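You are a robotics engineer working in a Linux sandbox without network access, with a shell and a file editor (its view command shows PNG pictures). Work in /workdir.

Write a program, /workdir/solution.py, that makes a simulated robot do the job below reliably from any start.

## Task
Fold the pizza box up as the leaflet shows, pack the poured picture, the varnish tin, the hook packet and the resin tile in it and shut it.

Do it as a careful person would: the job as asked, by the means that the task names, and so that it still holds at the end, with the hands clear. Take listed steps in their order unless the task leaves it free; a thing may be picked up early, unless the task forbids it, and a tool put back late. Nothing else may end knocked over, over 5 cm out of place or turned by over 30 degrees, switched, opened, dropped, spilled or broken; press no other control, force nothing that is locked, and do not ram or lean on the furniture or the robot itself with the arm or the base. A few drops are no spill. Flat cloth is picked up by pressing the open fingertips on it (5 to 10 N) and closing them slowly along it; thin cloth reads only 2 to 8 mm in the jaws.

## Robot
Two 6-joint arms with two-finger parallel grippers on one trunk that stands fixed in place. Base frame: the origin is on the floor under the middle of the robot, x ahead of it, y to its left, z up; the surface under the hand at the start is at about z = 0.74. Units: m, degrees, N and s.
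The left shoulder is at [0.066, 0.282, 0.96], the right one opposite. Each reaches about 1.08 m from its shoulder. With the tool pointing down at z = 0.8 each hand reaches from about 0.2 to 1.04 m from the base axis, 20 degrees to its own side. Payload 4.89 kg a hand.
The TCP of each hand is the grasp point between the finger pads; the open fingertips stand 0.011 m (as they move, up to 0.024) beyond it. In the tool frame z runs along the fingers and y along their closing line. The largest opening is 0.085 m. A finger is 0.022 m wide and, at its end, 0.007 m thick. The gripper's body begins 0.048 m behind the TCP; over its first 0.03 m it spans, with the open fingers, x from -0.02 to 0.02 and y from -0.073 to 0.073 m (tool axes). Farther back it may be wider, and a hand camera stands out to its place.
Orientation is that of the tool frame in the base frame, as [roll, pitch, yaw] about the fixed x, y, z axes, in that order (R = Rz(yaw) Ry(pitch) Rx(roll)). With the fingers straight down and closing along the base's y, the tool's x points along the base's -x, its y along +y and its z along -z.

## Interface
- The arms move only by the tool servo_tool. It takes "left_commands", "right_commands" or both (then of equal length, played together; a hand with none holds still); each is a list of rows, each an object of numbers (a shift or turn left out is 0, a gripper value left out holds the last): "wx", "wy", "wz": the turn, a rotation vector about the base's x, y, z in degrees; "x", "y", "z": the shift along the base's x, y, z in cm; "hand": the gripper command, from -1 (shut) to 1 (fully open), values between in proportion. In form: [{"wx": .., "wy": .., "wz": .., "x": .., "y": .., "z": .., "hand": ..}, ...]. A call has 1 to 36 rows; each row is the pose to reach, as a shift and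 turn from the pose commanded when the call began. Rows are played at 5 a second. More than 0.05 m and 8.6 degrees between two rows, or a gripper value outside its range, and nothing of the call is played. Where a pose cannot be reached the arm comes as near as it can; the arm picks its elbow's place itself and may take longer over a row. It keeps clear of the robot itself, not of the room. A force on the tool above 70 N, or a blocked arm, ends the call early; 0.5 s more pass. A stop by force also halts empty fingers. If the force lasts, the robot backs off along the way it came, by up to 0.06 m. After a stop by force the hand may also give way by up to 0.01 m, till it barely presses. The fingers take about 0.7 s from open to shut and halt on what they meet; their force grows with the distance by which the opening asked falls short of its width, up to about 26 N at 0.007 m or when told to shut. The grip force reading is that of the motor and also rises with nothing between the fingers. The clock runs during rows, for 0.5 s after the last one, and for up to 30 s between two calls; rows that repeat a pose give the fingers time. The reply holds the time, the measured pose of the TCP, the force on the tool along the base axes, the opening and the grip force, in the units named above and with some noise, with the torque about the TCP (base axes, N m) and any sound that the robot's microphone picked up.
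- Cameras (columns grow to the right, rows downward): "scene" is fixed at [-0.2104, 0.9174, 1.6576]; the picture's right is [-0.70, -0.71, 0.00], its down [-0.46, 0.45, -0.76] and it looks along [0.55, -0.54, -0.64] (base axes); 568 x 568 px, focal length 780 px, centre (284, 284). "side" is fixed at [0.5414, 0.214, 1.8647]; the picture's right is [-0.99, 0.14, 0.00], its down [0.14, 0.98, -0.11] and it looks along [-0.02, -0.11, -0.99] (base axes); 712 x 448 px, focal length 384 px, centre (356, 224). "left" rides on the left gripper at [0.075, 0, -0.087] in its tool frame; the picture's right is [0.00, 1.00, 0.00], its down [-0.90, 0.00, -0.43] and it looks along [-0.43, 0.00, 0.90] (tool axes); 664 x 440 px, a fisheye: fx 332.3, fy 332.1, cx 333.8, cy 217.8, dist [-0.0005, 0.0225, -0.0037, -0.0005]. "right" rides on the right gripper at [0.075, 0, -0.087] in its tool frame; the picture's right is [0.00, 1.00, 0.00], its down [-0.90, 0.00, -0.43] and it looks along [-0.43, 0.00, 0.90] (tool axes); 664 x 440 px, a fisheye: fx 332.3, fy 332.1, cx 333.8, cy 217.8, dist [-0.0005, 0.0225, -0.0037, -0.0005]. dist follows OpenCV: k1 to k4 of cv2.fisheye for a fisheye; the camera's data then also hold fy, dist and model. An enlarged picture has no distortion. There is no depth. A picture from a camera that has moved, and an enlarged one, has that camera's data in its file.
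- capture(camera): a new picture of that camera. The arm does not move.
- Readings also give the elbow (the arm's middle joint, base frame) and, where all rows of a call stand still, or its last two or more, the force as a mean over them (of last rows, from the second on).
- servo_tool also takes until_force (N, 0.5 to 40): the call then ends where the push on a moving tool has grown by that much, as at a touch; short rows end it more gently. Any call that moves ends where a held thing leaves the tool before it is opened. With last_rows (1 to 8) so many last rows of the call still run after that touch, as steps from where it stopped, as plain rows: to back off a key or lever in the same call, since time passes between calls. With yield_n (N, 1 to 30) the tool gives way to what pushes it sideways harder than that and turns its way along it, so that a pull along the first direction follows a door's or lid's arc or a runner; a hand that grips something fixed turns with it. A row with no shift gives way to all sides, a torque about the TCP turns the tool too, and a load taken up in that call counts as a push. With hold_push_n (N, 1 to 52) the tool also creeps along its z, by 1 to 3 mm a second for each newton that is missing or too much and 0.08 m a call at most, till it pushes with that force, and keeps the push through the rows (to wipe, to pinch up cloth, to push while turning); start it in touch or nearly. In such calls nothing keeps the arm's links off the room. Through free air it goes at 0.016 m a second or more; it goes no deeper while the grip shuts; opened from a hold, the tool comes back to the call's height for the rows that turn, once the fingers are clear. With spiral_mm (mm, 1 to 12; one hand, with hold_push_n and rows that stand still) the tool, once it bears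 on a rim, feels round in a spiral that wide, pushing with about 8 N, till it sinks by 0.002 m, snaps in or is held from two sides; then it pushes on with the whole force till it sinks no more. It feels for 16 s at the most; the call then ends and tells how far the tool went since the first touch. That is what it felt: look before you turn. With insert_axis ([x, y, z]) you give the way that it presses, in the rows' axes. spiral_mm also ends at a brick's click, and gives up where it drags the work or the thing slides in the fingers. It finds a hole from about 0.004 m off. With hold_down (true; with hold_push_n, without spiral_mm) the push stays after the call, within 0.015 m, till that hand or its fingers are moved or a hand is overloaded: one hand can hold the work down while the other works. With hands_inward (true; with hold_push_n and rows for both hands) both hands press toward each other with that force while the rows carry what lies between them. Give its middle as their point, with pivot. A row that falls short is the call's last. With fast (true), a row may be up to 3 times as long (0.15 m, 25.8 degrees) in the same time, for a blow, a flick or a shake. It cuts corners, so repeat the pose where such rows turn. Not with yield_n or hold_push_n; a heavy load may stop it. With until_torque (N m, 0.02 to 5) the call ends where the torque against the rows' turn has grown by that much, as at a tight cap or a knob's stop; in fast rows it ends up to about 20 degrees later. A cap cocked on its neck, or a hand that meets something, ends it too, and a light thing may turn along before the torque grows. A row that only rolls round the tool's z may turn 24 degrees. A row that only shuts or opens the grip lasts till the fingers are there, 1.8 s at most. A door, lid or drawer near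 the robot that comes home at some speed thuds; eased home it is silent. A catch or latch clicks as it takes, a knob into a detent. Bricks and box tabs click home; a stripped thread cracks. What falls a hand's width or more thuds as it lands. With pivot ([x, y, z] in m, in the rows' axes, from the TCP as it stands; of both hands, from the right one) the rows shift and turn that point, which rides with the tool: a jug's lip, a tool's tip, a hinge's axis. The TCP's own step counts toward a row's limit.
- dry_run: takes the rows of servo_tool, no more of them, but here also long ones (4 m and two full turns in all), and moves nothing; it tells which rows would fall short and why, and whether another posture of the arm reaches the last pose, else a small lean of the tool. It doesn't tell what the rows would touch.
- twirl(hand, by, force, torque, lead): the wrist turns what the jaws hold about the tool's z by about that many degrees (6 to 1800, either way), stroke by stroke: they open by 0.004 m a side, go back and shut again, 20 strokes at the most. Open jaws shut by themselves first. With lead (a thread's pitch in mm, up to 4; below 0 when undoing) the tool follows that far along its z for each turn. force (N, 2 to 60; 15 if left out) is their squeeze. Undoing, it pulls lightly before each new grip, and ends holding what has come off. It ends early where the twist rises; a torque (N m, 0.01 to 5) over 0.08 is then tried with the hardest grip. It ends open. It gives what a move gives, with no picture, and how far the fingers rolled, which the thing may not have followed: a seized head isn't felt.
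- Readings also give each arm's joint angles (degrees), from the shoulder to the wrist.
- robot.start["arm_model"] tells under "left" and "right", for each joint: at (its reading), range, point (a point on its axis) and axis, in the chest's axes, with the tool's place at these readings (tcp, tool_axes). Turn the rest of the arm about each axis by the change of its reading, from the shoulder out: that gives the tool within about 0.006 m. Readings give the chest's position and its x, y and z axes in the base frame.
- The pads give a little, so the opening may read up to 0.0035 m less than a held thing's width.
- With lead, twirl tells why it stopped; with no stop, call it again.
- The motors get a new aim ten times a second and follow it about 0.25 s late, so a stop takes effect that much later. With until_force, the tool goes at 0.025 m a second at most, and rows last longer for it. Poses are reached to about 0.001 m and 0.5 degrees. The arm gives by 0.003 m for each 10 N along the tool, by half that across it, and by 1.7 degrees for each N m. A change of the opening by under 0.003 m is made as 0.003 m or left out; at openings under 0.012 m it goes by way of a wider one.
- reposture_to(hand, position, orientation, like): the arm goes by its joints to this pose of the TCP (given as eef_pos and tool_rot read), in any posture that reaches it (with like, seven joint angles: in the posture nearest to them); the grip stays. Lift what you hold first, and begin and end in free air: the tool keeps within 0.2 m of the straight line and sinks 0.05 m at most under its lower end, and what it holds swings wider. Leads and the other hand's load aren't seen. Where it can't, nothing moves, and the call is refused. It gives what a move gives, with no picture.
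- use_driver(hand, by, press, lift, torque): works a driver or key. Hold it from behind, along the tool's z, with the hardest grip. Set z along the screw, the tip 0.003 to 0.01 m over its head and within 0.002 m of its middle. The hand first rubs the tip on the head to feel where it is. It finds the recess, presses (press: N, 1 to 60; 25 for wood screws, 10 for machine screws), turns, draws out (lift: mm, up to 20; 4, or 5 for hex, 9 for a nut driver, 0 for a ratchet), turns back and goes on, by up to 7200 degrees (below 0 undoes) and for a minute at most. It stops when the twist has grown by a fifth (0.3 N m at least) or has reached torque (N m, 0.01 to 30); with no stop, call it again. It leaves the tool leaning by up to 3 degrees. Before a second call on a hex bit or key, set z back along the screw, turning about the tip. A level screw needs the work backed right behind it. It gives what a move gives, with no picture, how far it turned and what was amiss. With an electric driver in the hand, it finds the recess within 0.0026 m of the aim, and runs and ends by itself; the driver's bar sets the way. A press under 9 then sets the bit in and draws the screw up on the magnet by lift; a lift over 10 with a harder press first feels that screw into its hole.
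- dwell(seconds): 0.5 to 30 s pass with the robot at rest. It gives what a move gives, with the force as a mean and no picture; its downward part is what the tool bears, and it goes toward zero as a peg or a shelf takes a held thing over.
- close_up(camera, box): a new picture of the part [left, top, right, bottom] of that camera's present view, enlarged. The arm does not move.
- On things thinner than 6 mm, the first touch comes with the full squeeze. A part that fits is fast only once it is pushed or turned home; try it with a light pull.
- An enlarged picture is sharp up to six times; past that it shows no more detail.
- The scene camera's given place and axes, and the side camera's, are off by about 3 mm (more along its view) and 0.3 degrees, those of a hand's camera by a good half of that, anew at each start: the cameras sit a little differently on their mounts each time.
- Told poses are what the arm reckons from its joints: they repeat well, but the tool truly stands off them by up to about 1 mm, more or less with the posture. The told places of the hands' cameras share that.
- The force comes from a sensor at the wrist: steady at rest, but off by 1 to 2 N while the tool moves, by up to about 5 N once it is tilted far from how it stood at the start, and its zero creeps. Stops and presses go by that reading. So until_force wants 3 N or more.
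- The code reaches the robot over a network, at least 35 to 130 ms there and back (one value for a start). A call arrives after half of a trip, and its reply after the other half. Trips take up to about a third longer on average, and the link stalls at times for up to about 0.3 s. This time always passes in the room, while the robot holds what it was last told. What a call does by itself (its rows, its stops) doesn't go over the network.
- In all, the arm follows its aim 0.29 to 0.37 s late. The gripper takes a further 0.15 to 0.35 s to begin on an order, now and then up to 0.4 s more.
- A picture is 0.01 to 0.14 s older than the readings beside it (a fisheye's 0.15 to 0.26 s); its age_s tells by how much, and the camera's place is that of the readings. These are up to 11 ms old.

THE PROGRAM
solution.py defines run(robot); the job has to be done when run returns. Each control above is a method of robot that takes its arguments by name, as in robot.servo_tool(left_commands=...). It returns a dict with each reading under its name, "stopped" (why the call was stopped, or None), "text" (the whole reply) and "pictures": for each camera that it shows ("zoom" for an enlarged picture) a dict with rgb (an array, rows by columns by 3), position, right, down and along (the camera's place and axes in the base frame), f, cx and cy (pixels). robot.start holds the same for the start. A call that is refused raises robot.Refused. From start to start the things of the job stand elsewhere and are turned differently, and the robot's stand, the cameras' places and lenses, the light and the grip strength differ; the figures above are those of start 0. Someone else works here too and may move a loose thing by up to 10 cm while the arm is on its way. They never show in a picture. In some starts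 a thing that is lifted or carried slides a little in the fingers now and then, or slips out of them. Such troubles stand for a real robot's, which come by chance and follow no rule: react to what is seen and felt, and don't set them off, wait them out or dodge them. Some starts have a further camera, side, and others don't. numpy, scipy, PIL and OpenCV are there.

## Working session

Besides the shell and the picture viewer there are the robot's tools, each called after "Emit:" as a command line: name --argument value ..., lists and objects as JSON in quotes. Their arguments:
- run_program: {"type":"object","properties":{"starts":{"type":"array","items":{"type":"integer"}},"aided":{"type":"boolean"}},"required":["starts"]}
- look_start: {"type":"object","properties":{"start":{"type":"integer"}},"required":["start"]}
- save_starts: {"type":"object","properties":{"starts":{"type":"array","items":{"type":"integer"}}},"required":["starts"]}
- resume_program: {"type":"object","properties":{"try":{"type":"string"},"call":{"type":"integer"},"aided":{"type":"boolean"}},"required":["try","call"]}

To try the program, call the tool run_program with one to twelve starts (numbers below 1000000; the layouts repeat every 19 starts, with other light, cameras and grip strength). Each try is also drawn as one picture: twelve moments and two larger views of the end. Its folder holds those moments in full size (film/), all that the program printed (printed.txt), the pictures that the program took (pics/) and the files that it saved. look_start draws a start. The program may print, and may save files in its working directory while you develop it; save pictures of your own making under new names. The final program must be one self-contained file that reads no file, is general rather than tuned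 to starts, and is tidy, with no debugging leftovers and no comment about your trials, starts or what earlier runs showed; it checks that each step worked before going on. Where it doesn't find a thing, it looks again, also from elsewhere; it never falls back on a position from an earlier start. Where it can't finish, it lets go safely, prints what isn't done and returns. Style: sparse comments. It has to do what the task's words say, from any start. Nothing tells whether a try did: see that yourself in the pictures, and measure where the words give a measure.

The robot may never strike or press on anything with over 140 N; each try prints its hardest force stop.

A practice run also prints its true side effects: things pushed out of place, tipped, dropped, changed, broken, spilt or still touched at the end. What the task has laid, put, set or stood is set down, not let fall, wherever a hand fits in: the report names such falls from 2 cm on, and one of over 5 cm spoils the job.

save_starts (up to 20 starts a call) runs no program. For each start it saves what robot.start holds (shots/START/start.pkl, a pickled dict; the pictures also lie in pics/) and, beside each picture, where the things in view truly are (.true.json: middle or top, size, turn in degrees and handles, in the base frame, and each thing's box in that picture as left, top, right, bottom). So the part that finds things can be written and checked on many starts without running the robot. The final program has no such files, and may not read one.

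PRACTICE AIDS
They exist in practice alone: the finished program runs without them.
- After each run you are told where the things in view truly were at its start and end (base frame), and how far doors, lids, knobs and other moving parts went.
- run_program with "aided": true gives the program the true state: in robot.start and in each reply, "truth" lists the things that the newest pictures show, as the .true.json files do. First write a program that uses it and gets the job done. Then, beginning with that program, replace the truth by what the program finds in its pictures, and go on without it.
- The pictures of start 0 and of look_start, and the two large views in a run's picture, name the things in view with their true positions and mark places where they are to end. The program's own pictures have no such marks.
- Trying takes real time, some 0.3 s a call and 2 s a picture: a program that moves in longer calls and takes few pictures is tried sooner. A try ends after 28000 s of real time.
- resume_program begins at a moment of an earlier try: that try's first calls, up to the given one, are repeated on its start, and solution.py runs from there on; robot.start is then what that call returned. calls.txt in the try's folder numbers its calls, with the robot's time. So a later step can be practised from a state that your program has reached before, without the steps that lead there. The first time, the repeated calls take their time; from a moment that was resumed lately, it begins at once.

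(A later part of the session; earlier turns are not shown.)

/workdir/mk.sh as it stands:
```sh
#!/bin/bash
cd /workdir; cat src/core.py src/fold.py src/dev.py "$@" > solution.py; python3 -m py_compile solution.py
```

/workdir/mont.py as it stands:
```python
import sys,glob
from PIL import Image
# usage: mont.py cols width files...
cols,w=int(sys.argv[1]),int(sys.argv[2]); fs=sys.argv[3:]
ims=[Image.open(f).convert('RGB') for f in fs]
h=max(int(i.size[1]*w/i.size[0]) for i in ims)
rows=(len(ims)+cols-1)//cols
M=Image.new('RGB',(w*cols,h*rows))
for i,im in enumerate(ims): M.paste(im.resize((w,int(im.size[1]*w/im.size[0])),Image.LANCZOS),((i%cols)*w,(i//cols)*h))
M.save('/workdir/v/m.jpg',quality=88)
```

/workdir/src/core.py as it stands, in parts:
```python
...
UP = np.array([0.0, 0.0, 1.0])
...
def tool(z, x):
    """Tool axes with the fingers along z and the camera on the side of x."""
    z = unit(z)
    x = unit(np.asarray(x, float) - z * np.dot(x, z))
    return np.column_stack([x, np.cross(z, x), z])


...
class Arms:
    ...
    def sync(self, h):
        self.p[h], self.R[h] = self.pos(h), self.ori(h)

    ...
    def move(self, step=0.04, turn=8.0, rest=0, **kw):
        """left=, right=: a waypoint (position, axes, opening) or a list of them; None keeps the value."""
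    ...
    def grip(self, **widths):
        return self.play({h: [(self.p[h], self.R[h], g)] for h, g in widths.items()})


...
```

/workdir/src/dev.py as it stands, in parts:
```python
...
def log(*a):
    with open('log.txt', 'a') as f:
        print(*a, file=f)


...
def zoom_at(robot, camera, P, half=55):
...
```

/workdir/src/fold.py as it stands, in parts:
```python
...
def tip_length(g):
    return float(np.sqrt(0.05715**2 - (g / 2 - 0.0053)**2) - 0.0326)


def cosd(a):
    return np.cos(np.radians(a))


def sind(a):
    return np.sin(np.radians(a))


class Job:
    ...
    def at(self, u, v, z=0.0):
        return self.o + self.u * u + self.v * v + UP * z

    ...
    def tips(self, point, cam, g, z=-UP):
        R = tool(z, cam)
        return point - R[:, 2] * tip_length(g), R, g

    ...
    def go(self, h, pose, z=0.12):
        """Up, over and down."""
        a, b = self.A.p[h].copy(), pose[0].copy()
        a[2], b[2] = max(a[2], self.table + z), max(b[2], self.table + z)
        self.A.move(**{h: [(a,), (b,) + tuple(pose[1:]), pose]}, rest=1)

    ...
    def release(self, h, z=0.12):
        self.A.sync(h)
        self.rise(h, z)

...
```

View /workdir/v/m.jpg

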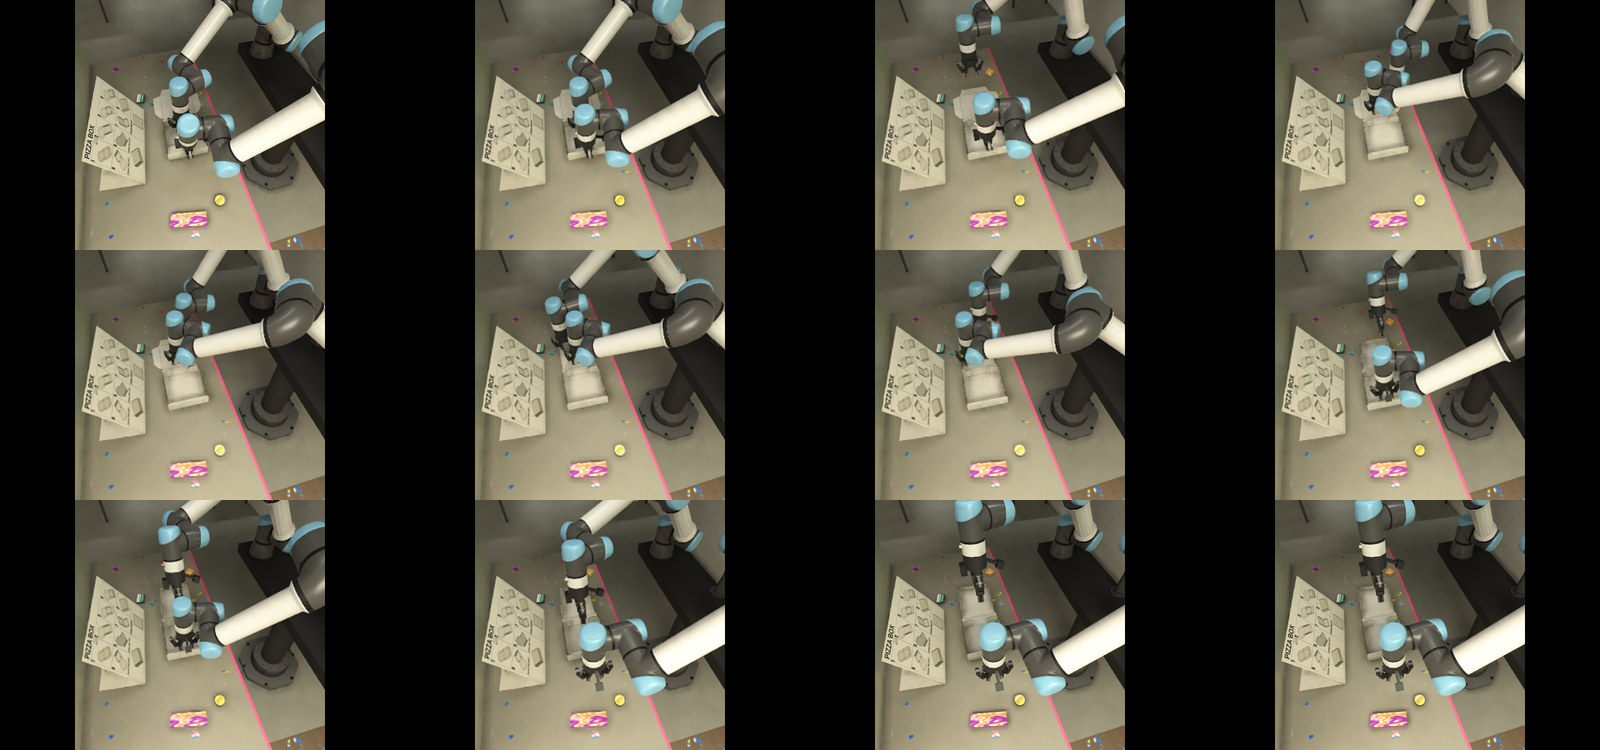

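View /workdir/start0/pics/000_scene.png

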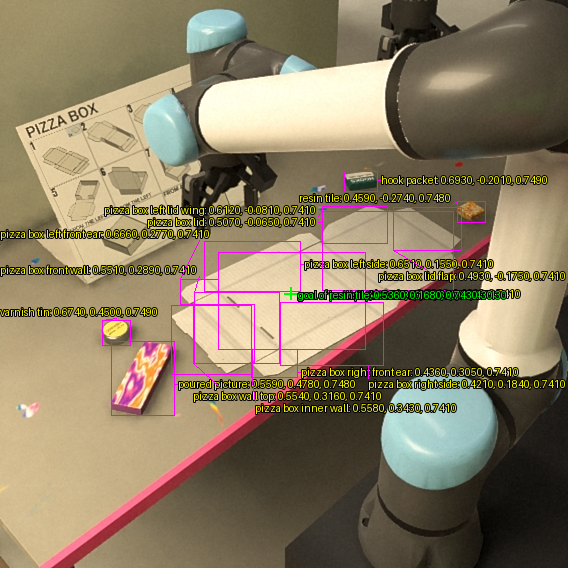

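```bash
cd /workdir && cat > src/e8.py <<'E'

HIDE=('lfe','rfe','iw','wt')
def shut(self):
    A, h = self.A, self.L
    def P(s, z, a):
        zz = -self.v * sind(a) - UP * cosd(a)
        R = tool(zz, -self.v * cosd(a) + UP * sind(a))
        return self.at(0, 0.0965 - s, z) - R @ [0.011, 0, tip_length(0)], R, 0.0
    r = 0.212
    B = lambda t: P(-r * cosd(t) - 0.0015 * sind(t), 0.0015 + r * sind(t) - 0.0015 * cosd(t), np.interp(t, [30, 90], [60, 45]))
    def C(t, back=0.0):
        a = np.interp(t, [0, 75], [45, 0])
        return P((r - 0.048) * sind(t) - 0.0015 * cosd(t) - back, 0.0496 + (r - 0.048) * cosd(t) + 0.0015 * sind(t), a)
    self.go(h, P(-0.26, 0.03, 60), z=0.22)
    A.move(**{h: [P(-r, 0.026, 60)] + [B(t) for t in np.linspace(12, 45, 5)]}, rest=1)
    self.note('lid 45')
    A.move(**{h: [B(t) for t in np.linspace(50, 90, 6)]}, rest=1)
    self.note('lid up')
    A.move(**{h: [C(t) for t in np.linspace(8, 25, 3)]}, rest=1)
    self.note('25')
    A.sync(self.F)
    A.move(**{self.F: [self.tips(self.at(0, -0.06, 0.07), -self.v, 0.04), self.tips(self.at(0, -0.28, 0.1), -self.v, 0.04)]})
    for t in (35, 45, 55, 65, 72, 78, 84, 90, 92):
        A.move(**{h: C(t)}, step=0.01, rest=2)
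        self.note(f'{t}')
    A.last = self.robot.dwell(seconds=8)
    self.note('pressed')
    A.move(**{h: (A.p[h] + UP * 0.01,)}, step=0.005, rest=3)
    self.note('up10')
    A.move(**{h: (A.p[h] + UP * 0.14,)}, step=0.01, rest=3)
    self.note('released')
    A.last = self.robot.dwell(seconds=8)
    self.note('later')
def run(robot):
    J = Job(robot); A=J.A
    J.locate(True)
    print(J.o,J.v)
    shut(J)
    J.go(J.L,J.tips(J.at(0,0.3,0.3),-J.v,0.04))
    zoom_at(robot,'scene',J.at(0,0,0.02),90)
E
./mk.sh src/e8.py
```

```text
(no output)
```

Emit:
resume_program --try "025_start16" --call 162 --aided true

```text
start 16: the program ran to its end; ended at 522 s after 24 calls; force stops 0; side effects: none; picture: runs/026_start16/film.png
truly, at the start (base frame, m): pizza box middle [0.676, 0.068, 0.741], turned 178.0 degrees; poured picture middle [0.747, 0.437, 0.748], turned -102.0 degrees; pizza box inside top [0.676, 0.067, 0.743], turned 178.0 degrees; varnish tin middle [0.609, 0.4, 0.749], turned -152.0 degrees; hook packet middle [0.86, -0.256, 0.749], turned 78.0 degrees; resin tile middle [0.539, -0.411, 0.748], turned -135.0 degrees; pizza box lid middle [0.667, -0.168, 0.741], turned to 0.0 degrees (shut 90.0, open 0.0); pizza box lid flap middle [0.663, -0.279, 0.741], turned to 0.0 degrees (shut 90.0, open 0.0); pizza box right lid wing middle [0.562, -0.167, 0.741], turned to 0.0 degrees (shut 90.0, open 0.0); pizza box inner wall middle [0.682, 0.243, 0.741], turned to 0.0 degrees (shut 90.0, open 0.0); pizza box left lid wing middle [0.773, -0.175, 0.741], turned to 0.0 degrees (shut 90.0, open 0.0); pizza box right front ear middle [0.565, 0.195, 0.741], turned to -0.0 degrees (shut 90.0, open 0.0); pizza box wall top middle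 [0.681, 0.216, 0.741], turned to -0.0 degrees (shut 90.0, open 0.0); pizza box back wall middle [0.672, -0.052, 0.741], turned to -0.0 degrees (shut 90.0, open 0.0); pizza box front wall middle [0.68, 0.189, 0.741], turned to -0.0 degrees (shut 90.0, open 0.0); pizza box right back ear middle [0.556, -0.048, 0.741], turned to 0.0 degrees (shut 90.0, open 0.0)
truly, at the end (base frame, m): pizza box middle [0.682, 0.3, 0.741], turned -178.0 degrees; poured picture middle [0.747, 0.437, 0.748], turned -102.0 degrees; pizza box inside top [0.682, 0.298, 0.743], turned -178.0 degrees; varnish tin middle [0.605, 0.435, 0.749], turned -153.0 degrees; hook packet middle [0.86, -0.256, 0.749], turned 78.0 degrees; resin tile middle [0.539, -0.411, 0.748], turned -135.0 degrees; pizza box wall top middle [0.678, 0.394, 0.79], turned to 87.7 degrees (shut 90.0, open 0.0); pizza box inner wall middle [0.678, 0.39, 0.766], turned to 91.4 degrees (shut 90.0, open 0.0); pizza box front wall middle [0.678, 0.397, 0.766], turned to 89.4 degrees (shut 90.0, open 0.0); pizza box left side middle [0.774, 0.304, 0.766], turned to 89.1 degrees (shut 90.0, open 0.0); pizza box right side middle [0.591, 0.297, 0.766], turned to 90.7 degrees (shut 90.0, open 0.0); pizza box left back ear middle [0.751, 0.206, 0.766], turned to 83.0 degrees (shut 90.0, open 0.0); pizza box right back ear middle [0.621, 0.202, 0.765], turned to 85.6 degrees (shut 90.0, open 0.0); pizza box back wall middle [0.687, 0.182, 0.752], turned to 25.0 degrees (shut 90.0, open 0.0); pizza box left lid wing middle [0.773, 0.091, 0.825], turned to 102.1 degrees (shut 90.0, open 0.0); pizza box lid middle [0.691, 0.081, 0.808], turned to 5.1 degrees (shut 90.0, open 0.0)
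truly, parts that move: pizza box lid turns from 90 (shut) to 0 (open) degrees: 0 at the start, -2.2 to 23 on the way, 5.1 at the end; pizza box lid flap turns from 90 (shut) to 0 (open) degrees: 0 at the start, 0 to 172 on the way, 77.2 at the end; pizza box right lid wing turns from 90 (shut) to 0 (open) degrees: 0 at the start, 0 to 172 on the way, 102.1 at the end; pizza box inner wall turns from 90 (shut) to 0 (open) degrees: 0 at the start, 0 to 102 on the way, 91.4 at the end; pizza box left lid wing turns from 90 (shut) to 0 (open) degrees: 0 at the start, 0 to 172 on the way, 102.1 at the end; pizza box right front ear turns from 90 (shut) to 0 (open) degrees: -0 at the start, -0 to -0 on the way, -0 at the end; pizza box wall top turns from 90 (shut) to 0 (open) degrees: -0 at the start, -0 to 87.7 on the way, 87.7 at the end; pizza box back wall turns from 90 (shut) to 0 (open) degrees: -0 at the start, -0.1 to 90.5 on the way, 25 at the end
[0.682 0.068 0.74 ] [-0.0348995  -0.99939083  0.        ]
```

```bash
cd /workdir && ./L | cut -c1-240; python3 mont.py 4 400 runs/026_start16/film/*
```

```text
/workdir/runs/026_start16
473.3 lid 45 l [0.7 -50.7 24.9] f[-3.3 -1.3 29.9] w42 | r [-0.3 273.6 154.4] f[-0.1 -2.0 -1.6] w0 fw=89 llw=102 ls=89 lid=6 lf=83 rbe=87 rlw=102 rs=91 box[0 0 1] y178 t0 
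475.4 lid up l [0.7 -50.7 24.9] f[-3.4 -0.9 29.6] w42 | r [0.2 122.9 222.7] f[-0.1 -1.0 -0.5] w0 bw=82 fw=89 llw=102 ls=89 lid=11 lf=84 rlw=102 rs=91 box[0 0 1] y178 t0 
476.9 25 l [0.8 -51.2 24.8] f[-3.1 -2.2 28.8] w43 | r [0.6 52.2 216.0] f[-1.4 7.8 3.0] w0 bw=90 fw=89 llw=102 ls=89 lid=23 lf=80 rlw=102 rs=91 box[1 -0 1] y178 t0 
483.6 35 l [-0.2 -280.2 122.5] f[0.1 0.2 -0.6] w40 | r [-0.8 23.0 202.9] f[0.4 -0.5 -0.1] w0 fw=89 lbe=84 llw=102 ls=89 lid=6 lf=77 rlw=102 rs=91 box[-8 -232 1] y-178 t0 
485.3 45 l [-0.2 -280.3 122.5] f[0.0 0.3 -0.6] w40 | r [-0.8 -0.6 186.6] f[-0.3 -0.1 0.7] w0 fw=89 lbe=84 llw=102 ls=89 lid=6 lf=77 rlw=102 rs=91 box[-8 -232 1] y-178 t0 
487.0 55 l [-0.2 -280.3 122.5] f[-0.1 0.0 -0.5] w40 | r [-0.5 -21.1 166.9] f[0.2 -0.0 1.0] w0 bw=31 fw=89 llw=102 ls=89 lid=6 lf=77 rlw=102 rs=91 box[-8 -232 1] y-178 t0 
488.7 65 l [-0.3 -280.3 122.5] f[-0.2 0.2 -0.5] w40 | r [-0.6 -38.1 143.5] f[0.2 0.1 1.1] w0 bw=31 fw=89 llw=102 ls=89 lid=6 lf=77 rlw=102 rs=91 box[-8 -232 1] y-178 t0 
490.2 72 l [-0.2 -280.2 122.5] f[-0.1 0.0 -0.5] w40 | r [-0.5 -46.6 125.7] f[0.2 0.4 1.2] w0 bw=31 fw=89 llw=102 ls=89 lid=6 lf=77 rbe=86 rlw=102 box[-8 -232 1] y-178 t0 
491.7 78 l [-0.2 -280.1 122.5] f[-0.2 -0.1 -0.4] w40 | r [-1.0 -52.5 109.7] f[0.3 0.3 1.3] w0 bw=31 fw=89 llw=102 ls=89 lid=6 lf=77 rbe=86 rlw=102 box[-8 -232 1] y-178 t0 
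493.2 84 l [-0.2 -280.2 122.5] f[-0.2 0.1 -0.4] w40 | r [-0.2 -55.5 92.8] f[0.4 0.2 1.8] w0 bw=31 fw=89 lbe=84 llw=102 lid=6 lf=77 rbe=86 rlw=102 box[-8 -232 1] y-178 t0 
494.7 90 l [-0.2 -280.2 122.5] f[-0.2 0.1 -0.2] w40 | r [-0.5 -56.2 75.8] f[0.1 0.3 1.2] w0 bw=26 fw=89 lbe=83 llw=102 lid=5 lf=77 rbe=86 rlw=102 box[-8 -232 1] y-178 t0 
496.0 92 l [-0.2 -280.2 122.5] f[-0.4 0.0 -0.4] w40 | r [-0.5 -56.4 70.3] f[0.1 -0.6 1.4] w0 bw=25 fw=89 lbe=83 llw=102 ls=89 lid=5 rbe=86 rlw=102 box[-8 -232 5] y-178 t2 
504.5 pressed l [-0.2 -280.2 122.5] f[-0.2 0.0 -0.3] w40 | r [-0.5 -56.3 70.3] f[0.2 -0.3 1.2] w0 bw=25 fw=89 lbe=83 llw=102 ls=89 lid=5 rbe=86 rlw=102 box[-8 -232 5] y-178 t2 
506.2 up10 l [-0.2 -280.2 122.5] f[-0.1 0.0 -0.4] w40 | r [-0.5 -56.3 80.0] f[0.2 -0.4 0.6] w0 bw=25 fw=89 lbe=83 llw=102 lid=5 lf=77 rbe=86 rlw=102 box[-8 -232 1] y-178 t0 
510.3 released l [-0.2 -280.2 122.5] f[-0.2 0.1 -0.3] w40 | r [-0.6 -56.5 219.6] f[-0.1 -0.1 1.0] w0 fw=89 lbe=83 llw=102 ls=89 lid=5 lf=77 rlw=102 rs=91 box[-8 -232 1] y-178 t0 
518.9 later l [-0.2 -280.2 122.5] f[-0.2 0.0 -0.3] w40 | r [-0.6 -56.5 219.7] f[0.0 0.0 0.5] w0 fw=89 lbe=83 llw=102 ls=89 lid=5 lf=77 rlw=102 rs=91 box[-8 -232 1] y-178 t0 
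```

```bash
cd /workdir && python3 - <<'E'
s=open('src/e8.py').read()
s=s.replace("""    A.sync(self.F)
    A.move(**{self.F: [self.tips(self.at(0, -0.06, 0.07), -self.v, 0.04), self.tips(self.at(0, -0.28, 0.1), -self.v, 0.04)]})
    for t in (35, 45, 55, 65, 72, 78, 84, 90, 92):
        A.move(**{h: C(t)}, step=0.01, rest=2)
        self.note(f'{t}')
""","""    for t in (35, 45, 55, 62, 72, 78, 84, 90, 92):
        A.move(**{h: C(t)}, step=0.01, rest=2)
        self.note(f'{t}')
        if t == 62:
            A.move(**{self.F: [(A.p[self.F] + UP * 0.008 - self.v * 0.004,), (A.p[self.F] + UP * 0.02 - self.v * 0.12,)]}, step=0.02)
            self.note('F off')
""")
s=s.replace("""    shut(J)
""","""    J.release(J.F)
    z=J.v*sind(45)-UP*cosd(45)
    J.go(J.F,J.tips(J.at(0,-0.087,0.065),-J.u,0.0,z))
    A.move(**{J.F:J.tips(J.at(0,-0.087,0.045),-J.u,0.0,z)},step=0.003,rest=2)
    J.note('brace')
    shut(J)
""")
open('src/e8.py','w').write(s)
E
./mk.sh src/e8.py
```

```text
(no output)
```

Emit:
resume_program --try "025_start16" --call 162 --aided true

```text
start 16: the program ran to its end; ended at 529 s after 26 calls; force stops 0; side effects: none; picture: runs/027_start16/film.png
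truly, at the start (base frame, m): pizza box middle [0.676, 0.068, 0.741], turned 178.0 degrees; poured picture middle [0.747, 0.437, 0.748], turned -102.0 degrees; pizza box inside top [0.676, 0.067, 0.743], turned 178.0 degrees; varnish tin middle [0.609, 0.4, 0.749], turned -152.0 degrees; hook packet middle [0.86, -0.256, 0.749], turned 78.0 degrees; resin tile middle [0.539, -0.411, 0.748], turned -135.0 degrees; pizza box lid middle [0.667, -0.168, 0.741], turned to 0.0 degrees (shut 90.0, open 0.0); pizza box lid flap middle [0.663, -0.279, 0.741], turned to 0.0 degrees (shut 90.0, open 0.0); pizza box right lid wing middle [0.562, -0.167, 0.741], turned to 0.0 degrees (shut 90.0, open 0.0); pizza box inner wall middle [0.682, 0.243, 0.741], turned to 0.0 degrees (shut 90.0, open 0.0); pizza box left lid wing middle [0.773, -0.175, 0.741], turned to 0.0 degrees (shut 90.0, open 0.0); pizza box right front ear middle [0.565, 0.195, 0.741], turned to -0.0 degrees (shut 90.0, open 0.0); pizza box wall top middle [0.681, 0.216, 0.741], turned to -0.0 degrees (shut 90.0, open 0.0); pizza box back wall middle [0.672, -0.052, 0.741], turned to -0.0 degrees (shut 90.0, open 0.0); pizza box front wall middle [0.68, 0.189, 0.741], turned to -0.0 degrees (shut 90.0, open 0.0); pizza box right back ear middle [0.556, -0.048, 0.741], turned to 0.0 degrees (shut 90.0, open 0.0)
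truly, at the end (base frame, m): pizza box middle [0.685, 0.085, 0.741], turned 178.0 degrees; poured picture middle [0.747, 0.437, 0.748], turned -102.0 degrees; pizza box inside top [0.685, 0.083, 0.743], turned 178.0 degrees; hook packet middle [0.86, -0.256, 0.749], turned 78.0 degrees; resin tile middle [0.539, -0.411, 0.748], turned -135.0 degrees; pizza box wall top middle [0.689, 0.178, 0.79], turned to 88.3 degrees (shut 90.0, open 0.0); pizza box front wall middle [0.689, 0.182, 0.766], turned to 89.4 degrees (shut 90.0, open 0.0); pizza box inner wall middle [0.688, 0.175, 0.766], turned to 90.9 degrees (shut 90.0, open 0.0); pizza box right side middle [0.594, 0.088, 0.766], turned to 90.7 degrees (shut 90.0, open 0.0); pizza box left side middle [0.777, 0.082, 0.766], turned to 89.1 degrees (shut 90.0, open 0.0); pizza box lid flap middle [0.683, 0.032, 0.966], turned to 34.8 degrees (shut 90.0, open 0.0); pizza box lid middle [0.682, -0.012, 0.867], turned to 55.2 degrees (shut 90.0, open 0.0); pizza box right lid wing middle [0.6, 0.009, 0.864], turned to 102.0 degrees (shut 90.0, open 0.0); pizza box left lid wing middle [0.766, 0.004, 0.864], turned to 102.0 degrees (shut 90.0, open 0.0); pizza box right back ear middle [0.618, -0.007, 0.765], turned to 87.7 degrees (shut 90.0, open 0.0); pizza box left back ear middle [0.747, -0.012, 0.766], turned to 86.6 degrees (shut 90.0, open 0.0)
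truly, parts that move: pizza box lid turns from 90 (shut) to 0 (open) degrees: 0 at the start, -2.2 to 88.5 on the way, 55.2 at the end; pizza box lid flap turns from 90 (shut) to 0 (open) degrees: 0 at the start, 0 to 83.6 on the way, 34.8 at the end; pizza box right lid wing turns from 90 (shut) to 0 (open) degrees: 0 at the start, 0 to 102.2 on the way, 102 at the end; pizza box inner wall turns from 90 (shut) to 0 (open) degrees: 0 at the start, 0 to 91.4 on the way, 90.9 at the end; pizza box left lid wing turns from 90 (shut) to 0 (open) degrees: 0 at the start, 0 to 102.2 on the way, 102 at the end; pizza box right front ear turns from 90 (shut) to 0 (open) degrees: -0 at the start, -0 to -0 on the way, -0 at the end; pizza box wall top turns from 90 (shut) to 0 (open) degrees: -0 at the start, -0 to 88.3 on the way, 88.3 at the end; pizza box back wall turns from 90 (shut) to 0 (open) degrees: -0 at the start, -0 to 90.6 on the way, 73.7 at the end
[0.682 0.068 0.74 ] [-0.0348995  -0.99939083  0.        ]
```

```bash
cd /workdir && ./L | cut -c1-240; python3 mont.py 4 400 runs/027_start16/film/*
```

```text
/workdir/runs/027_start16
474.3 brace l [-0.2 -104.4 69.8] f[-4.4 -0.3 18.3] w0 | r [-0.3 251.7 219.7] f[0.1 0.5 1.6] w40 fw=89 llw=102 ls=89 lid=-2 lf=83 rbe=86 rlw=102 rs=91 box[0 0 1] y178 t0 
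481.9 lid 45 l [-0.1 -104.7 69.8] f[-3.6 -1.0 18.3] w0 | r [-0.1 273.7 154.2] f[0.2 -1.8 -1.5] w0 bw=40 fw=90 llw=102 ls=89 lid=6 lf=83 rlw=102 rs=91 box[0 0 2] y178 t0 
484.0 lid up l [0.1 -104.7 69.8] f[-3.1 -0.5 18.1] w0 | r [0.1 122.5 222.2] f[0.2 -0.9 -1.1] w0 bw=81 fw=89 llw=102 ls=89 lid=11 lf=84 rlw=102 rs=91 box[1 -0 2] y178 t0 
485.5 25 l [0.2 -104.7 69.7] f[-2.7 -0.4 18.0] w0 | r [0.3 50.6 214.4] f[0.3 0.1 -0.4] w0 bw=90 fw=89 llw=102 ls=89 lid=24 lf=84 rlw=102 rs=91 box[1 -1 2] y178 t0 
487.2 35 l [0.3 -104.6 69.7] f[-2.4 -0.7 17.8] w0 | r [-0.1 23.6 202.5] f[0.5 0.7 -0.1] w0 bw=90 fw=89 llw=102 ls=89 lid=34 lf=84 rlw=102 rs=91 box[1 -1 2] y178 t0 
488.9 45 l [0.3 -104.9 69.6] f[-2.1 -0.3 17.8] w0 | r [-0.1 -0.8 186.2] f[0.1 0.7 0.7] w0 bw=90 fw=89 llw=102 ls=89 lid=44 lf=84 rlw=102 rs=91 box[1 -1 2] y178 t0 
490.6 55 l [0.3 -104.8 69.6] f[-2.2 -0.6 17.7] w0 | r [0.1 -20.8 165.7] f[0.5 0.9 1.2] w0 bw=90 fw=89 llw=102 ls=89 lid=54 lf=84 rlw=102 rs=91 box[1 -1 2] y178 t0 
492.3 62 l [0.4 -104.8 69.6] f[-2.3 -0.5 17.7] w0 | r [-0.2 -33.1 150.0] f[0.1 0.9 1.4] w0 bw=90 fw=89 llw=102 ls=89 lid=61 lf=84 rlw=102 rs=91 box[1 -1 2] y178 t0 
494.4 F off l [-0.4 -223.6 82.5] f[0.5 -0.9 0.5] w0 | r [0.2 -33.2 149.9] f[0.0 0.8 1.7] w0 bw=90 fw=89 llw=102 ls=89 lid=59 lf=84 rlw=102 rs=91 box[1 -13 1] y178 t0 
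497.0 72 l [-0.4 -223.7 82.5] f[0.3 -0.9 0.4] w0 | r [-0.0 -46.7 125.0] f[-0.3 -0.1 1.5] w0 bw=90 fw=89 llw=102 ls=89 lid=70 lf=84 rlw=102 rs=91 box[2 -14 1] y178 t0 
498.5 78 l [-0.4 -223.6 82.5] f[0.5 -0.9 0.6] w0 | r [-0.4 -52.0 109.1] f[0.4 0.3 2.0] w0 bw=90 fw=89 llw=102 ls=89 lid=76 lf=84 rlw=102 rs=91 box[2 -14 1] y178 t0 
500.0 84 l [-0.9 -223.7 83.1] f[0.4 -1.0 0.1] w0 | r [0.6 -54.2 106.1] f[-5.0 9.1 27.9] w0 bw=90 fw=89 llw=102 ls=89 lid=77 lf=83 rlw=102 rs=91 box[2 -15 1] y178 t0 
501.5 90 l [0.3 -224.3 81.9] f[1.1 -0.8 0.2] w0 | r [0.0 -56.9 77.8] f[-3.9 1.2 8.0] w0 bw=91 fw=90 llw=102 ls=89 lid=88 lf=7 rlw=102 rs=91 box[2 -17 1] y178 t0 
502.8 92 l [-0.5 -223.8 82.8] f[0.2 -0.9 0.1] w0 | r [-0.2 -56.8 76.6] f[-3.1 3.1 15.9] w0 bw=90 fw=89 llw=102 ls=89 lid=88 lf=2 rlw=102 rs=91 box[2 -17 1] y178 t0 
511.3 pressed l [-0.5 -223.8 82.8] f[-0.0 -1.1 0.2] w0 | r [-0.1 -56.9 76.6] f[-2.8 2.8 15.6] w0 bw=90 fw=89 llw=102 ls=89 lid=88 lf=2 rlw=102 rs=91 box[2 -17 1] y178 t0 
513.0 up10 l [-0.2 -223.9 82.5] f[0.2 -1.1 0.4] w0 | r [0.2 -56.9 79.7] f[0.0 0.1 1.5] w0 bw=90 fw=89 llw=102 ls=89 lid=88 lf=21 rlw=102 rs=91 box[2 -17 1] y178 t0 
517.1 released l [-0.2 -223.9 82.5] f[0.2 -1.2 0.3] w0 | r [-0.3 -56.6 219.5] f[-0.1 0.0 0.5] w0 bw=74 fw=89 llw=102 ls=89 lid=58 lf=32 rlw=102 rs=91 box[2 -17 1] y178 t0 
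525.7 later l [-0.2 -223.9 82.5] f[0.4 -1.1 0.3] w0 | r [-0.3 -56.6 219.4] f[0.1 -0.1 0.7] w0 bw=74 fw=89 llw=102 ls=89 lid=58 lf=33 rlw=102 rs=91 box[2 -17 1] y178 t0 
```

```bash
cd /workdir
python3 - <<'E'
s=open('src/e8.py').read()
s=s.replace("""    shut(J)
""","""    lift(J)
    shut(J)
""")
s=s.replace("def run(robot):","""def lift(self):
    A, h = self.A, self.L
    def P(t, g):
        d = self.v * cosd(t) + UP * sind(t)
        lean = t + 12
        z = self.v * sind(lean) - UP * cosd(lean)
        return self.tips(self.at(0, 0.0965, 0.0015) + d * 0.2312 - z * 0.018, -self.u, g, z)
    self.go(h, P(0, 0.04), z=0.09)
    A.grip(**{h: 0.0})
    self.note('flap gripped')
    A.move(**{h: [P(t, 0) for t in np.linspace(0, 50, 9)]}, rest=12)
    self.note('lid 50')
    A.move(**{h: [P(t, 0) for t in np.linspace(45, 18, 5)]}, rest=2)
    A.grip(**{h: 0.04})
    A.move(**{h: (A.p[h] - A.R[h][:, 2] * 0.05,)})
    self.note('lid free')
def run(robot):""")
open('src/e8.py','w').write(s)
E
./mk.sh src/e8.py
```

```text
(no output)
```

Emit:
resume_program --try "025_start16" --call 156 --aided true

```text
start 16: the program ran to its end; ended at 531 s after 32 calls; force stops 0; side effects: none; picture: runs/028_start16/film.png
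truly, at the start (base frame, m): pizza box middle [0.676, 0.068, 0.741], turned 178.0 degrees; poured picture middle [0.747, 0.437, 0.748], turned -102.0 degrees; pizza box inside top [0.676, 0.067, 0.743], turned 178.0 degrees; varnish tin middle [0.609, 0.4, 0.749], turned -152.0 degrees; hook packet middle [0.86, -0.256, 0.749], turned 78.0 degrees; resin tile middle [0.539, -0.411, 0.748], turned -135.0 degrees; pizza box lid middle [0.667, -0.168, 0.741], turned to 0.0 degrees (shut 90.0, open 0.0); pizza box lid flap middle [0.663, -0.279, 0.741], turned to 0.0 degrees (shut 90.0, open 0.0); pizza box right lid wing middle [0.562, -0.167, 0.741], turned to 0.0 degrees (shut 90.0, open 0.0); pizza box inner wall middle [0.682, 0.243, 0.741], turned to 0.0 degrees (shut 90.0, open 0.0); pizza box left lid wing middle [0.773, -0.175, 0.741], turned to 0.0 degrees (shut 90.0, open 0.0); pizza box right front ear middle [0.565, 0.195, 0.741], turned to -0.0 degrees (shut 90.0, open 0.0); pizza box wall top middle [0.681, 0.216, 0.741], turned to -0.0 degrees (shut 90.0, open 0.0); pizza box back wall middle [0.672, -0.052, 0.741], turned to -0.0 degrees (shut 90.0, open 0.0); pizza box front wall middle [0.68, 0.189, 0.741], turned to -0.0 degrees (shut 90.0, open 0.0); pizza box right back ear middle [0.556, -0.048, 0.741], turned to 0.0 degrees (shut 90.0, open 0.0)
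truly, at the end (base frame, m): pizza box middle [0.682, 0.084, 0.741], turned 178.0 degrees; poured picture middle [0.747, 0.437, 0.748], turned -102.0 degrees; pizza box inside top [0.682, 0.082, 0.743], turned 178.0 degrees; varnish tin middle [0.609, 0.4, 0.749], turned -152.0 degrees; hook packet middle [0.86, -0.256, 0.749], turned 78.0 degrees; resin tile middle [0.539, -0.411, 0.748], turned -135.0 degrees; pizza box wall top middle [0.686, 0.177, 0.79], turned to 89.1 degrees (shut 90.0, open 0.0); pizza box front wall middle [0.687, 0.181, 0.766], turned to 89.4 degrees (shut 90.0, open 0.0); pizza box inner wall middle [0.686, 0.174, 0.766], turned to 90.1 degrees (shut 90.0, open 0.0); pizza box right side middle [0.591, 0.088, 0.766], turned to 90.7 degrees (shut 90.0, open 0.0); pizza box left side middle [0.774, 0.08, 0.766], turned to 89.4 degrees (shut 90.0, open 0.0); pizza box lid flap middle [0.68, 0.03, 0.944], turned to 100.2 degrees (shut 90.0, open 0.0); pizza box lid middle [0.678, -0.015, 0.866], turned to 56.2 degrees (shut 90.0, open 0.0); pizza box right lid wing middle [0.596, 0.007, 0.864], turned to 102.1 degrees (shut 90.0, open 0.0); pizza box left lid wing middle [0.762, 0.0, 0.864], turned to 102.1 degrees (shut 90.0, open 0.0); pizza box right back ear middle [0.614, -0.007, 0.765], turned to 87.6 degrees (shut 90.0, open 0.0)
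truly, parts that move: pizza box lid turns from 90 (shut) to 0 (open) degrees: 0 at the start, 0 to 91.8 on the way, 56.2 at the end; pizza box lid flap turns from 90 (shut) to 0 (open) degrees: 0 at the start, 0 to 172 on the way, 100.2 at the end; pizza box right lid wing turns from 90 (shut) to 0 (open) degrees: 0 at the start, 0 to 172 on the way, 102.1 at the end; pizza box inner wall turns from 90 (shut) to 0 (open) degrees: 0 at the start, 0 to 102 on the way, 90.1 at the end; pizza box left lid wing turns from 90 (shut) to 0 (open) degrees: 0 at the start, 0 to 172 on the way, 102.1 at the end; pizza box right front ear turns from 90 (shut) to 0 (open) degrees: -0 at the start, -0 to -0 on the way, -0 at the end; pizza box wall top turns from 90 (shut) to 0 (open) degrees: -0 at the start, -0 to 89.1 on the way, 89.1 at the end; pizza box back wall turns from 90 (shut) to 0 (open) degrees: -0 at the start, -0.1 to 90.5 on the way, 89.6 at the end
[0.682 0.069 0.74 ] [-0.03960305 -0.99921549  0.        ]
```

```bash
cd /workdir && ./L | cut -c1-240; d=$(ls -d runs/* | tail -1); ls $d/pics
```

```text
/workdir/runs/028_start16
462.7 brace l [-0.1 -104.5 69.6] f[-4.7 -0.4 19.8] w0 | r [-47.9 323.0 89.6] f[0.2 -0.1 0.2] w40 fw=89 llw=102 ls=89 lf=103 rbe=86 rlw=102 rs=92 box[0 0 1] y178 t0 
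466.7 flap gripped l [-0.0 -104.5 69.6] f[-4.4 -0.3 19.6] w0 | r [-0.1 319.1 41.6] f[0.4 -1.1 1.5] w3 fw=89 llw=102 ls=89 lf=102 rlw=102 rs=92 box[0 0 2] y178 t0 
471.6 lid 50 l [0.5 -105.1 69.5] f[-2.5 -1.6 19.1] w0 | r [-0.4 208.3 198.4] f[0.7 0.2 1.8] w3 bw=34 fw=90 llw=102 ls=89 lid=18 lf=99 rlw=102 rs=91 box[0 0 3] y178 t1 
476.3 lid free l [0.7 -104.8 69.4] f[-1.2 -0.7 18.9] w0 | r [0.2 270.0 153.3] f[-0.1 0.1 1.9] w40 bw=9 fw=90 llw=102 ls=89 lid=4 lf=100 rlw=102 rs=91 box[0 0 1] y178 t0 
484.0 lid 45 l [0.8 -105.1 69.5] f[-1.4 -1.8 18.9] w0 | r [0.0 273.9 154.4] f[-0.2 -1.6 -1.7] w0 bw=31 fw=90 llw=102 ls=89 lid=15 lf=100 rlw=102 rs=91 box[1 -0 3] y178 t1 
486.1 lid up l [0.9 -105.1 69.5] f[-1.2 -1.5 18.9] w0 | r [0.1 123.2 222.4] f[-0.0 -0.4 -0.7] w0 bw=76 fw=90 llw=102 ls=89 lid=17 lf=100 rlw=102 rs=91 box[1 -0 3] y178 t1 
487.6 25 l [0.9 -105.1 69.5] f[-0.6 -1.2 18.9] w0 | r [-0.3 50.9 214.8] f[0.6 0.6 0.3] w0 bw=90 fw=90 llw=102 ls=89 lid=24 lf=100 rlw=102 rs=91 box[1 -0 2] y178 t0 
489.3 35 l [0.9 -104.9 69.4] f[-1.0 -1.3 19.0] w0 | r [0.0 23.4 202.2] f[0.7 0.7 0.7] w0 bw=90 fw=89 llw=102 ls=89 lid=34 lf=100 rlw=102 rs=91 box[1 -0 2] y178 t0 
491.0 45 l [0.9 -104.9 69.4] f[-0.8 -0.9 18.8] w0 | r [0.3 -0.3 186.2] f[0.7 0.3 0.6] w0 bw=90 fw=89 llw=102 ls=89 lid=44 lf=100 rlw=102 rs=91 box[1 -0 2] y178 t0 
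492.7 55 l [0.9 -104.9 69.4] f[-0.6 -1.0 19.0] w0 | r [0.4 -21.3 166.5] f[0.3 0.8 0.9] w0 bw=90 fw=89 llw=102 ls=89 lid=54 lf=100 rlw=102 rs=91 box[1 -0 2] y178 t0 
494.4 62 l [0.9 -104.9 69.4] f[-0.8 -1.1 19.0] w0 | r [0.4 -33.1 150.0] f[-0.6 0.2 1.1] w0 bw=90 fw=89 llw=102 ls=89 lid=61 lf=100 rlw=102 rs=91 box[1 -0 2] y178 t0 
496.5 F off l [-0.3 -224.2 82.4] f[0.2 -0.7 0.4] w0 | r [0.9 -33.2 149.9] f[-0.3 0.5 1.3] w0 bw=90 fw=89 llw=102 ls=89 lid=59 lf=100 rlw=102 rs=91 box[-1 -13 1] y178 t0 
499.1 72 l [-0.3 -224.1 82.5] f[0.4 -0.7 0.5] w0 | r [0.3 -47.5 125.5] f[0.0 0.7 2.0] w0 bw=90 fw=89 llw=102 ls=89 lid=70 lf=100 rlw=102 rs=91 box[-1 -15 1] y178 t0 
500.6 78 l [-0.2 -223.9 82.5] f[0.3 -0.6 0.3] w0 | r [-0.3 -52.0 110.1] f[0.7 0.8 1.6] w0 bw=90 fw=89 llw=102 ls=89 lid=76 lf=100 rlw=102 rs=91 box[-1 -15 1] y178 t0 
502.1 84 l [-0.2 -224.0 82.5] f[0.1 -0.6 0.5] w0 | r [0.2 -55.1 92.7] f[0.1 0.1 1.4] w0 bw=90 fw=89 llw=102 ls=89 lid=82 lf=100 rlw=102 rs=91 box[-1 -15 1] y178 t0 
503.6 90 l [-0.2 -224.1 82.5] f[0.2 -0.7 0.5] w0 | r [-0.3 -56.2 75.4] f[0.3 0.4 2.4] w0 bw=90 fw=89 llw=102 ls=89 lid=89 lf=100 rlw=102 rs=91 box[-1 -15 1] y178 t0 
504.9 92 l [-0.2 -224.0 82.5] f[0.1 -0.6 0.4] w0 | r [-0.1 -56.0 69.7] f[0.4 -0.0 1.9] w0 bw=90 fw=89 llw=102 ls=89 lid=92 lf=100 rlw=102 rs=91 box[-1 -15 1] y178 t0 
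513.4 pressed l [-0.2 -224.0 82.5] f[0.3 -0.5 0.4] w0 | r [-0.2 -55.9 69.8] f[0.6 0.1 1.6] w0 bw=90 fw=89 llw=102 ls=89 lid=92 lf=100 rlw=102 rs=91 box[-1 -15 1] y178 t0 
515.1 up10 l [-0.2 -224.0 82.5] f[0.2 -0.6 0.4] w0 | r [-0.1 -55.8 79.9] f[0.2 0.3 0.9] w0 bw=90 fw=89 llw=102 ls=89 lid=88 lf=100 rlw=102 rs=91 box[-1 -15 1] y178 t0 
519.2 released l [-0.2 -224.0 82.5] f[0.5 -0.8 0.5] w0 | r [-0.1 -56.4 219.8] f[0.3 -0.0 0.5] w0 fw=89 lbe=87 llw=102 ls=89 lid=56 lf=100 rlw=102 rs=91 box[-1 -15 1] y178 t0 
527.8 later l [-0.2 -224.0 82.5] f[0.3 -0.8 0.3] w0 | r [-0.1 -56.4 219.9] f[0.2 0.3 0.5] w0 fw=89 lbe=87 llw=102 ls=89 lid=56 lf=100 rlw=102 rs=91 box[-1 -15 1] y178 t0 
195_side.json
195_side.png
228_scene.json
228_scene.png
229_zoom.json
229_zoom.png
```

```bash
cd /workdir && tail -14 runs/028_start16/calls.txt; python3 mont.py 2 600 runs/028_start16/pics/229_zoom.png runs/027_start16/pics/*zoom.png
```

```text
175 494.4 s servo_tool
176 496.5 s servo_tool
177 499.1 s servo_tool
178 500.6 s servo_tool
179 502.1 s servo_tool
180 503.6 s servo_tool
181 504.9 s servo_tool
182 513.4 s dwell
183 515.1 s servo_tool
184 519.2 s servo_tool
185 527.8 s dwell
186 531.1 s servo_tool
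187 531.1 s capture
188 531.2 s close_up
```

View /workdir/v/m.jpg

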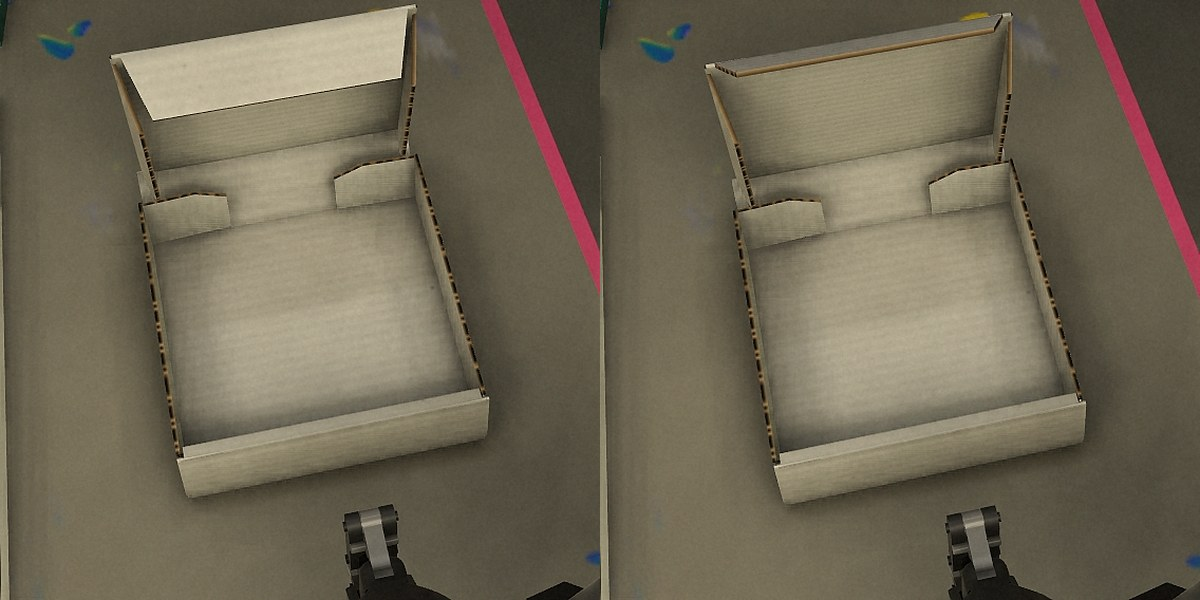

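```bash
cd /workdir && cat > src/e9.py <<'E'

HIDE=('lfe','rfe','iw','wt')
def run(robot):
    J = Job(robot); A=J.A
    J.locate(True)
    h=J.L
    for f in (8,20):
        A.move(**{h:(None,)},rest=12,hold_push_n=f)
        J.note(f'press {f}')
        log(A.last['text'][-300:])
    A.sync(h)
    A.move(**{h: (A.p[h] + UP * 0.1,)}, step=0.01, rest=5)
    J.note('released')
E
./mk.sh src/e9.py
```

```text
(no output)
```

Emit:
resume_program --try "028_start16" --call 182 --aided true

```text
start 16: the program ran to its end; ended at 524 s after 4 calls; force stops 0; side effects: home box lid is still touched; picture: runs/029_start16/film.png
truly, at the start (base frame, m): pizza box middle [0.676, 0.068, 0.741], turned 178.0 degrees; poured picture middle [0.747, 0.437, 0.748], turned -102.0 degrees; pizza box inside top [0.676, 0.067, 0.743], turned 178.0 degrees; varnish tin middle [0.609, 0.4, 0.749], turned -152.0 degrees; hook packet middle [0.86, -0.256, 0.749], turned 78.0 degrees; resin tile middle [0.539, -0.411, 0.748], turned -135.0 degrees; pizza box lid middle [0.667, -0.168, 0.741], turned to 0.0 degrees (shut 90.0, open 0.0); pizza box lid flap middle [0.663, -0.279, 0.741], turned to 0.0 degrees (shut 90.0, open 0.0); pizza box right lid wing middle [0.562, -0.167, 0.741], turned to 0.0 degrees (shut 90.0, open 0.0); pizza box inner wall middle [0.682, 0.243, 0.741], turned to 0.0 degrees (shut 90.0, open 0.0); pizza box left lid wing middle [0.773, -0.175, 0.741], turned to 0.0 degrees (shut 90.0, open 0.0); pizza box right front ear middle [0.565, 0.195, 0.741], turned to -0.0 degrees (shut 90.0, open 0.0); pizza box wall top middle [0.681, 0.216, 0.741], turned to -0.0 degrees (shut 90.0, open 0.0); pizza box back wall middle [0.672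, -0.052, 0.741], turned to -0.0 degrees (shut 90.0, open 0.0); pizza box front wall middle [0.68, 0.189, 0.741], turned to -0.0 degrees (shut 90.0, open 0.0); pizza box right back ear middle [0.556, -0.048, 0.741], turned to 0.0 degrees (shut 90.0, open 0.0)
truly, at the end (base frame, m): pizza box middle [0.682, 0.084, 0.741], turned 178.0 degrees; poured picture middle [0.747, 0.437, 0.748], turned -102.0 degrees; pizza box inside top [0.682, 0.082, 0.743], turned 178.0 degrees; varnish tin middle [0.609, 0.4, 0.749], turned -152.0 degrees; hook packet middle [0.86, -0.256, 0.749], turned 78.0 degrees; resin tile middle [0.539, -0.411, 0.748], turned -135.0 degrees; pizza box lid flap middle [0.685, 0.149, 0.858], turned to 101.2 degrees (shut 90.0, open 0.0); pizza box lid middle [0.682, 0.063, 0.833], turned to 67.6 degrees (shut 90.0, open 0.0); pizza box wall top middle [0.686, 0.177, 0.79], turned to 89.1 degrees (shut 90.0, open 0.0); pizza box front wall middle [0.687, 0.181, 0.766], turned to 89.4 degrees (shut 90.0, open 0.0); pizza box left lid wing middle [0.765, 0.071, 0.819], turned to 102.1 degrees (shut 90.0, open 0.0); pizza box inner wall middle [0.686, 0.174, 0.766], turned to 90.1 degrees (shut 90.0, open 0.0); pizza box right side middle [0.591, 0.088, 0.766], turned to 90.7 degrees (shut 90.0, open 0.0); pizza box left side middle [0.774, 0.08, 0.766], turned to 89.4 degrees (shut 90.0, open 0.0); pizza box back wall middle [0.678, -0.015, 0.766], turned to 83.8 degrees (shut 90.0, open 0.0); pizza box right back ear middle [0.614, -0.007, 0.765], turned to 89.3 degrees (shut 90.0, open 0.0)
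truly, parts that move: pizza box lid turns from 90 (shut) to 0 (open) degrees: 0 at the start, 0 to 91.8 on the way, 67.6 at the end; pizza box lid flap turns from 90 (shut) to 0 (open) degrees: 0 at the start, 0 to 102.6 on the way, 101.2 at the end; pizza box right lid wing turns from 90 (shut) to 0 (open) degrees: 0 at the start, 0 to 102.2 on the way, 102.1 at the end; pizza box inner wall turns from 90 (shut) to 0 (open) degrees: 0 at the start, 0 to 91.4 on the way, 90.1 at the end; pizza box left lid wing turns from 90 (shut) to 0 (open) degrees: 0 at the start, 0 to 102.2 on the way, 102.1 at the end; pizza box right front ear turns from 90 (shut) to 0 (open) degrees: -0 at the start, -0 to -0 on the way, -0 at the end; pizza box wall top turns from 90 (shut) to 0 (open) degrees: -0 at the start, -0 to 89.1 on the way, 89.1 at the end; pizza box back wall turns from 90 (shut) to 0 (open) degrees: -0 at the start, -0 to 83.8 on the way, 83.8 at the end
```

```bash
cd /workdir && ./L | cut -c1-240
```

```text
/workdir/runs/029_start16
516.8 press 8 l [1.5 -209.1 82.6] f[0.4 -0.7 0.4] w0 | r [0.5 -41.2 69.3] f[-0.6 1.1 7.5] w0 fw=89 llw=102 ls=89 lid=92 lf=100 rlw=102 rs=91 box[0 0 1] y178 t0 
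0.0
right_grip_force: 13.4
right_joint angles: [31.8, 56.2, 0.0, 55.5, 111.7, 89.9, 124.2]
right_elbow: [0.357, -0.228, 1.196]
right joints allow a turn about the tool's z of: [50.0, -300.0]
chest position: [-0.0002, 0.0, 0.9599]
chest axes: [[1.0, 0.0, 0.0002], [0.0, 1.0, 0.0], [-0.0002, 0.0, 1.0]]
520.1 press 20 l [1.2 -209.0 82.9] f[0.3 -0.8 0.3] w0 | r [0.6 -41.4 68.9] f[-3.4 2.9 19.9] w0 fw=89 llw=102 ls=89 lid=92 lf=101 rlw=102 rs=91 box[0 0 1] y178 t0 
_force: 12.5
right_joint angles: [31.9, 56.4, 0.0, 55.3, 111.7, 90.1, 124.3]
right_elbow: [0.3568, -0.2269, 1.1952]
right joints allow a turn about the tool's z of: [50.0, -300.0]
chest position: [-0.0005, -0.0001, 0.9599]
chest axes: [[1.0, 0.0, 0.0005], [0.0, 1.0, 0.0001], [-0.0005, -0.0001, 1.0]]
523.8 released l [1.6 -209.1 82.5] f[0.5 -0.8 0.4] w0 | r [1.0 -41.4 158.7] f[-0.1 -0.2 1.1] w0 fw=89 llw=102 ls=89 lid=68 lf=101 rlw=102 rs=91 box[0 0 1] y178 t0 
```

```bash
cd /workdir
python3 - <<'E'
s=open('src/e8.py').read()
s=s.replace("for t in (35, 45, 55, 62, 72, 78, 84, 90, 92):","for t in (45, 62, 70, 73, 76, 79, 81, 84, 87, 90, 93):")
s=s.replace("if t == 62:","if t == 81:")
s=s.replace("(A.p[self.F] + UP * 0.008 - self.v * 0.004,)","(A.p[self.F] + UP * 0.008 - self.v * 0.008,)")
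s=s.replace("    lift(J)\n","")
open('src/e10.py','w').write(s)
E
./mk.sh src/e10.py
```

```text
(no output)
```

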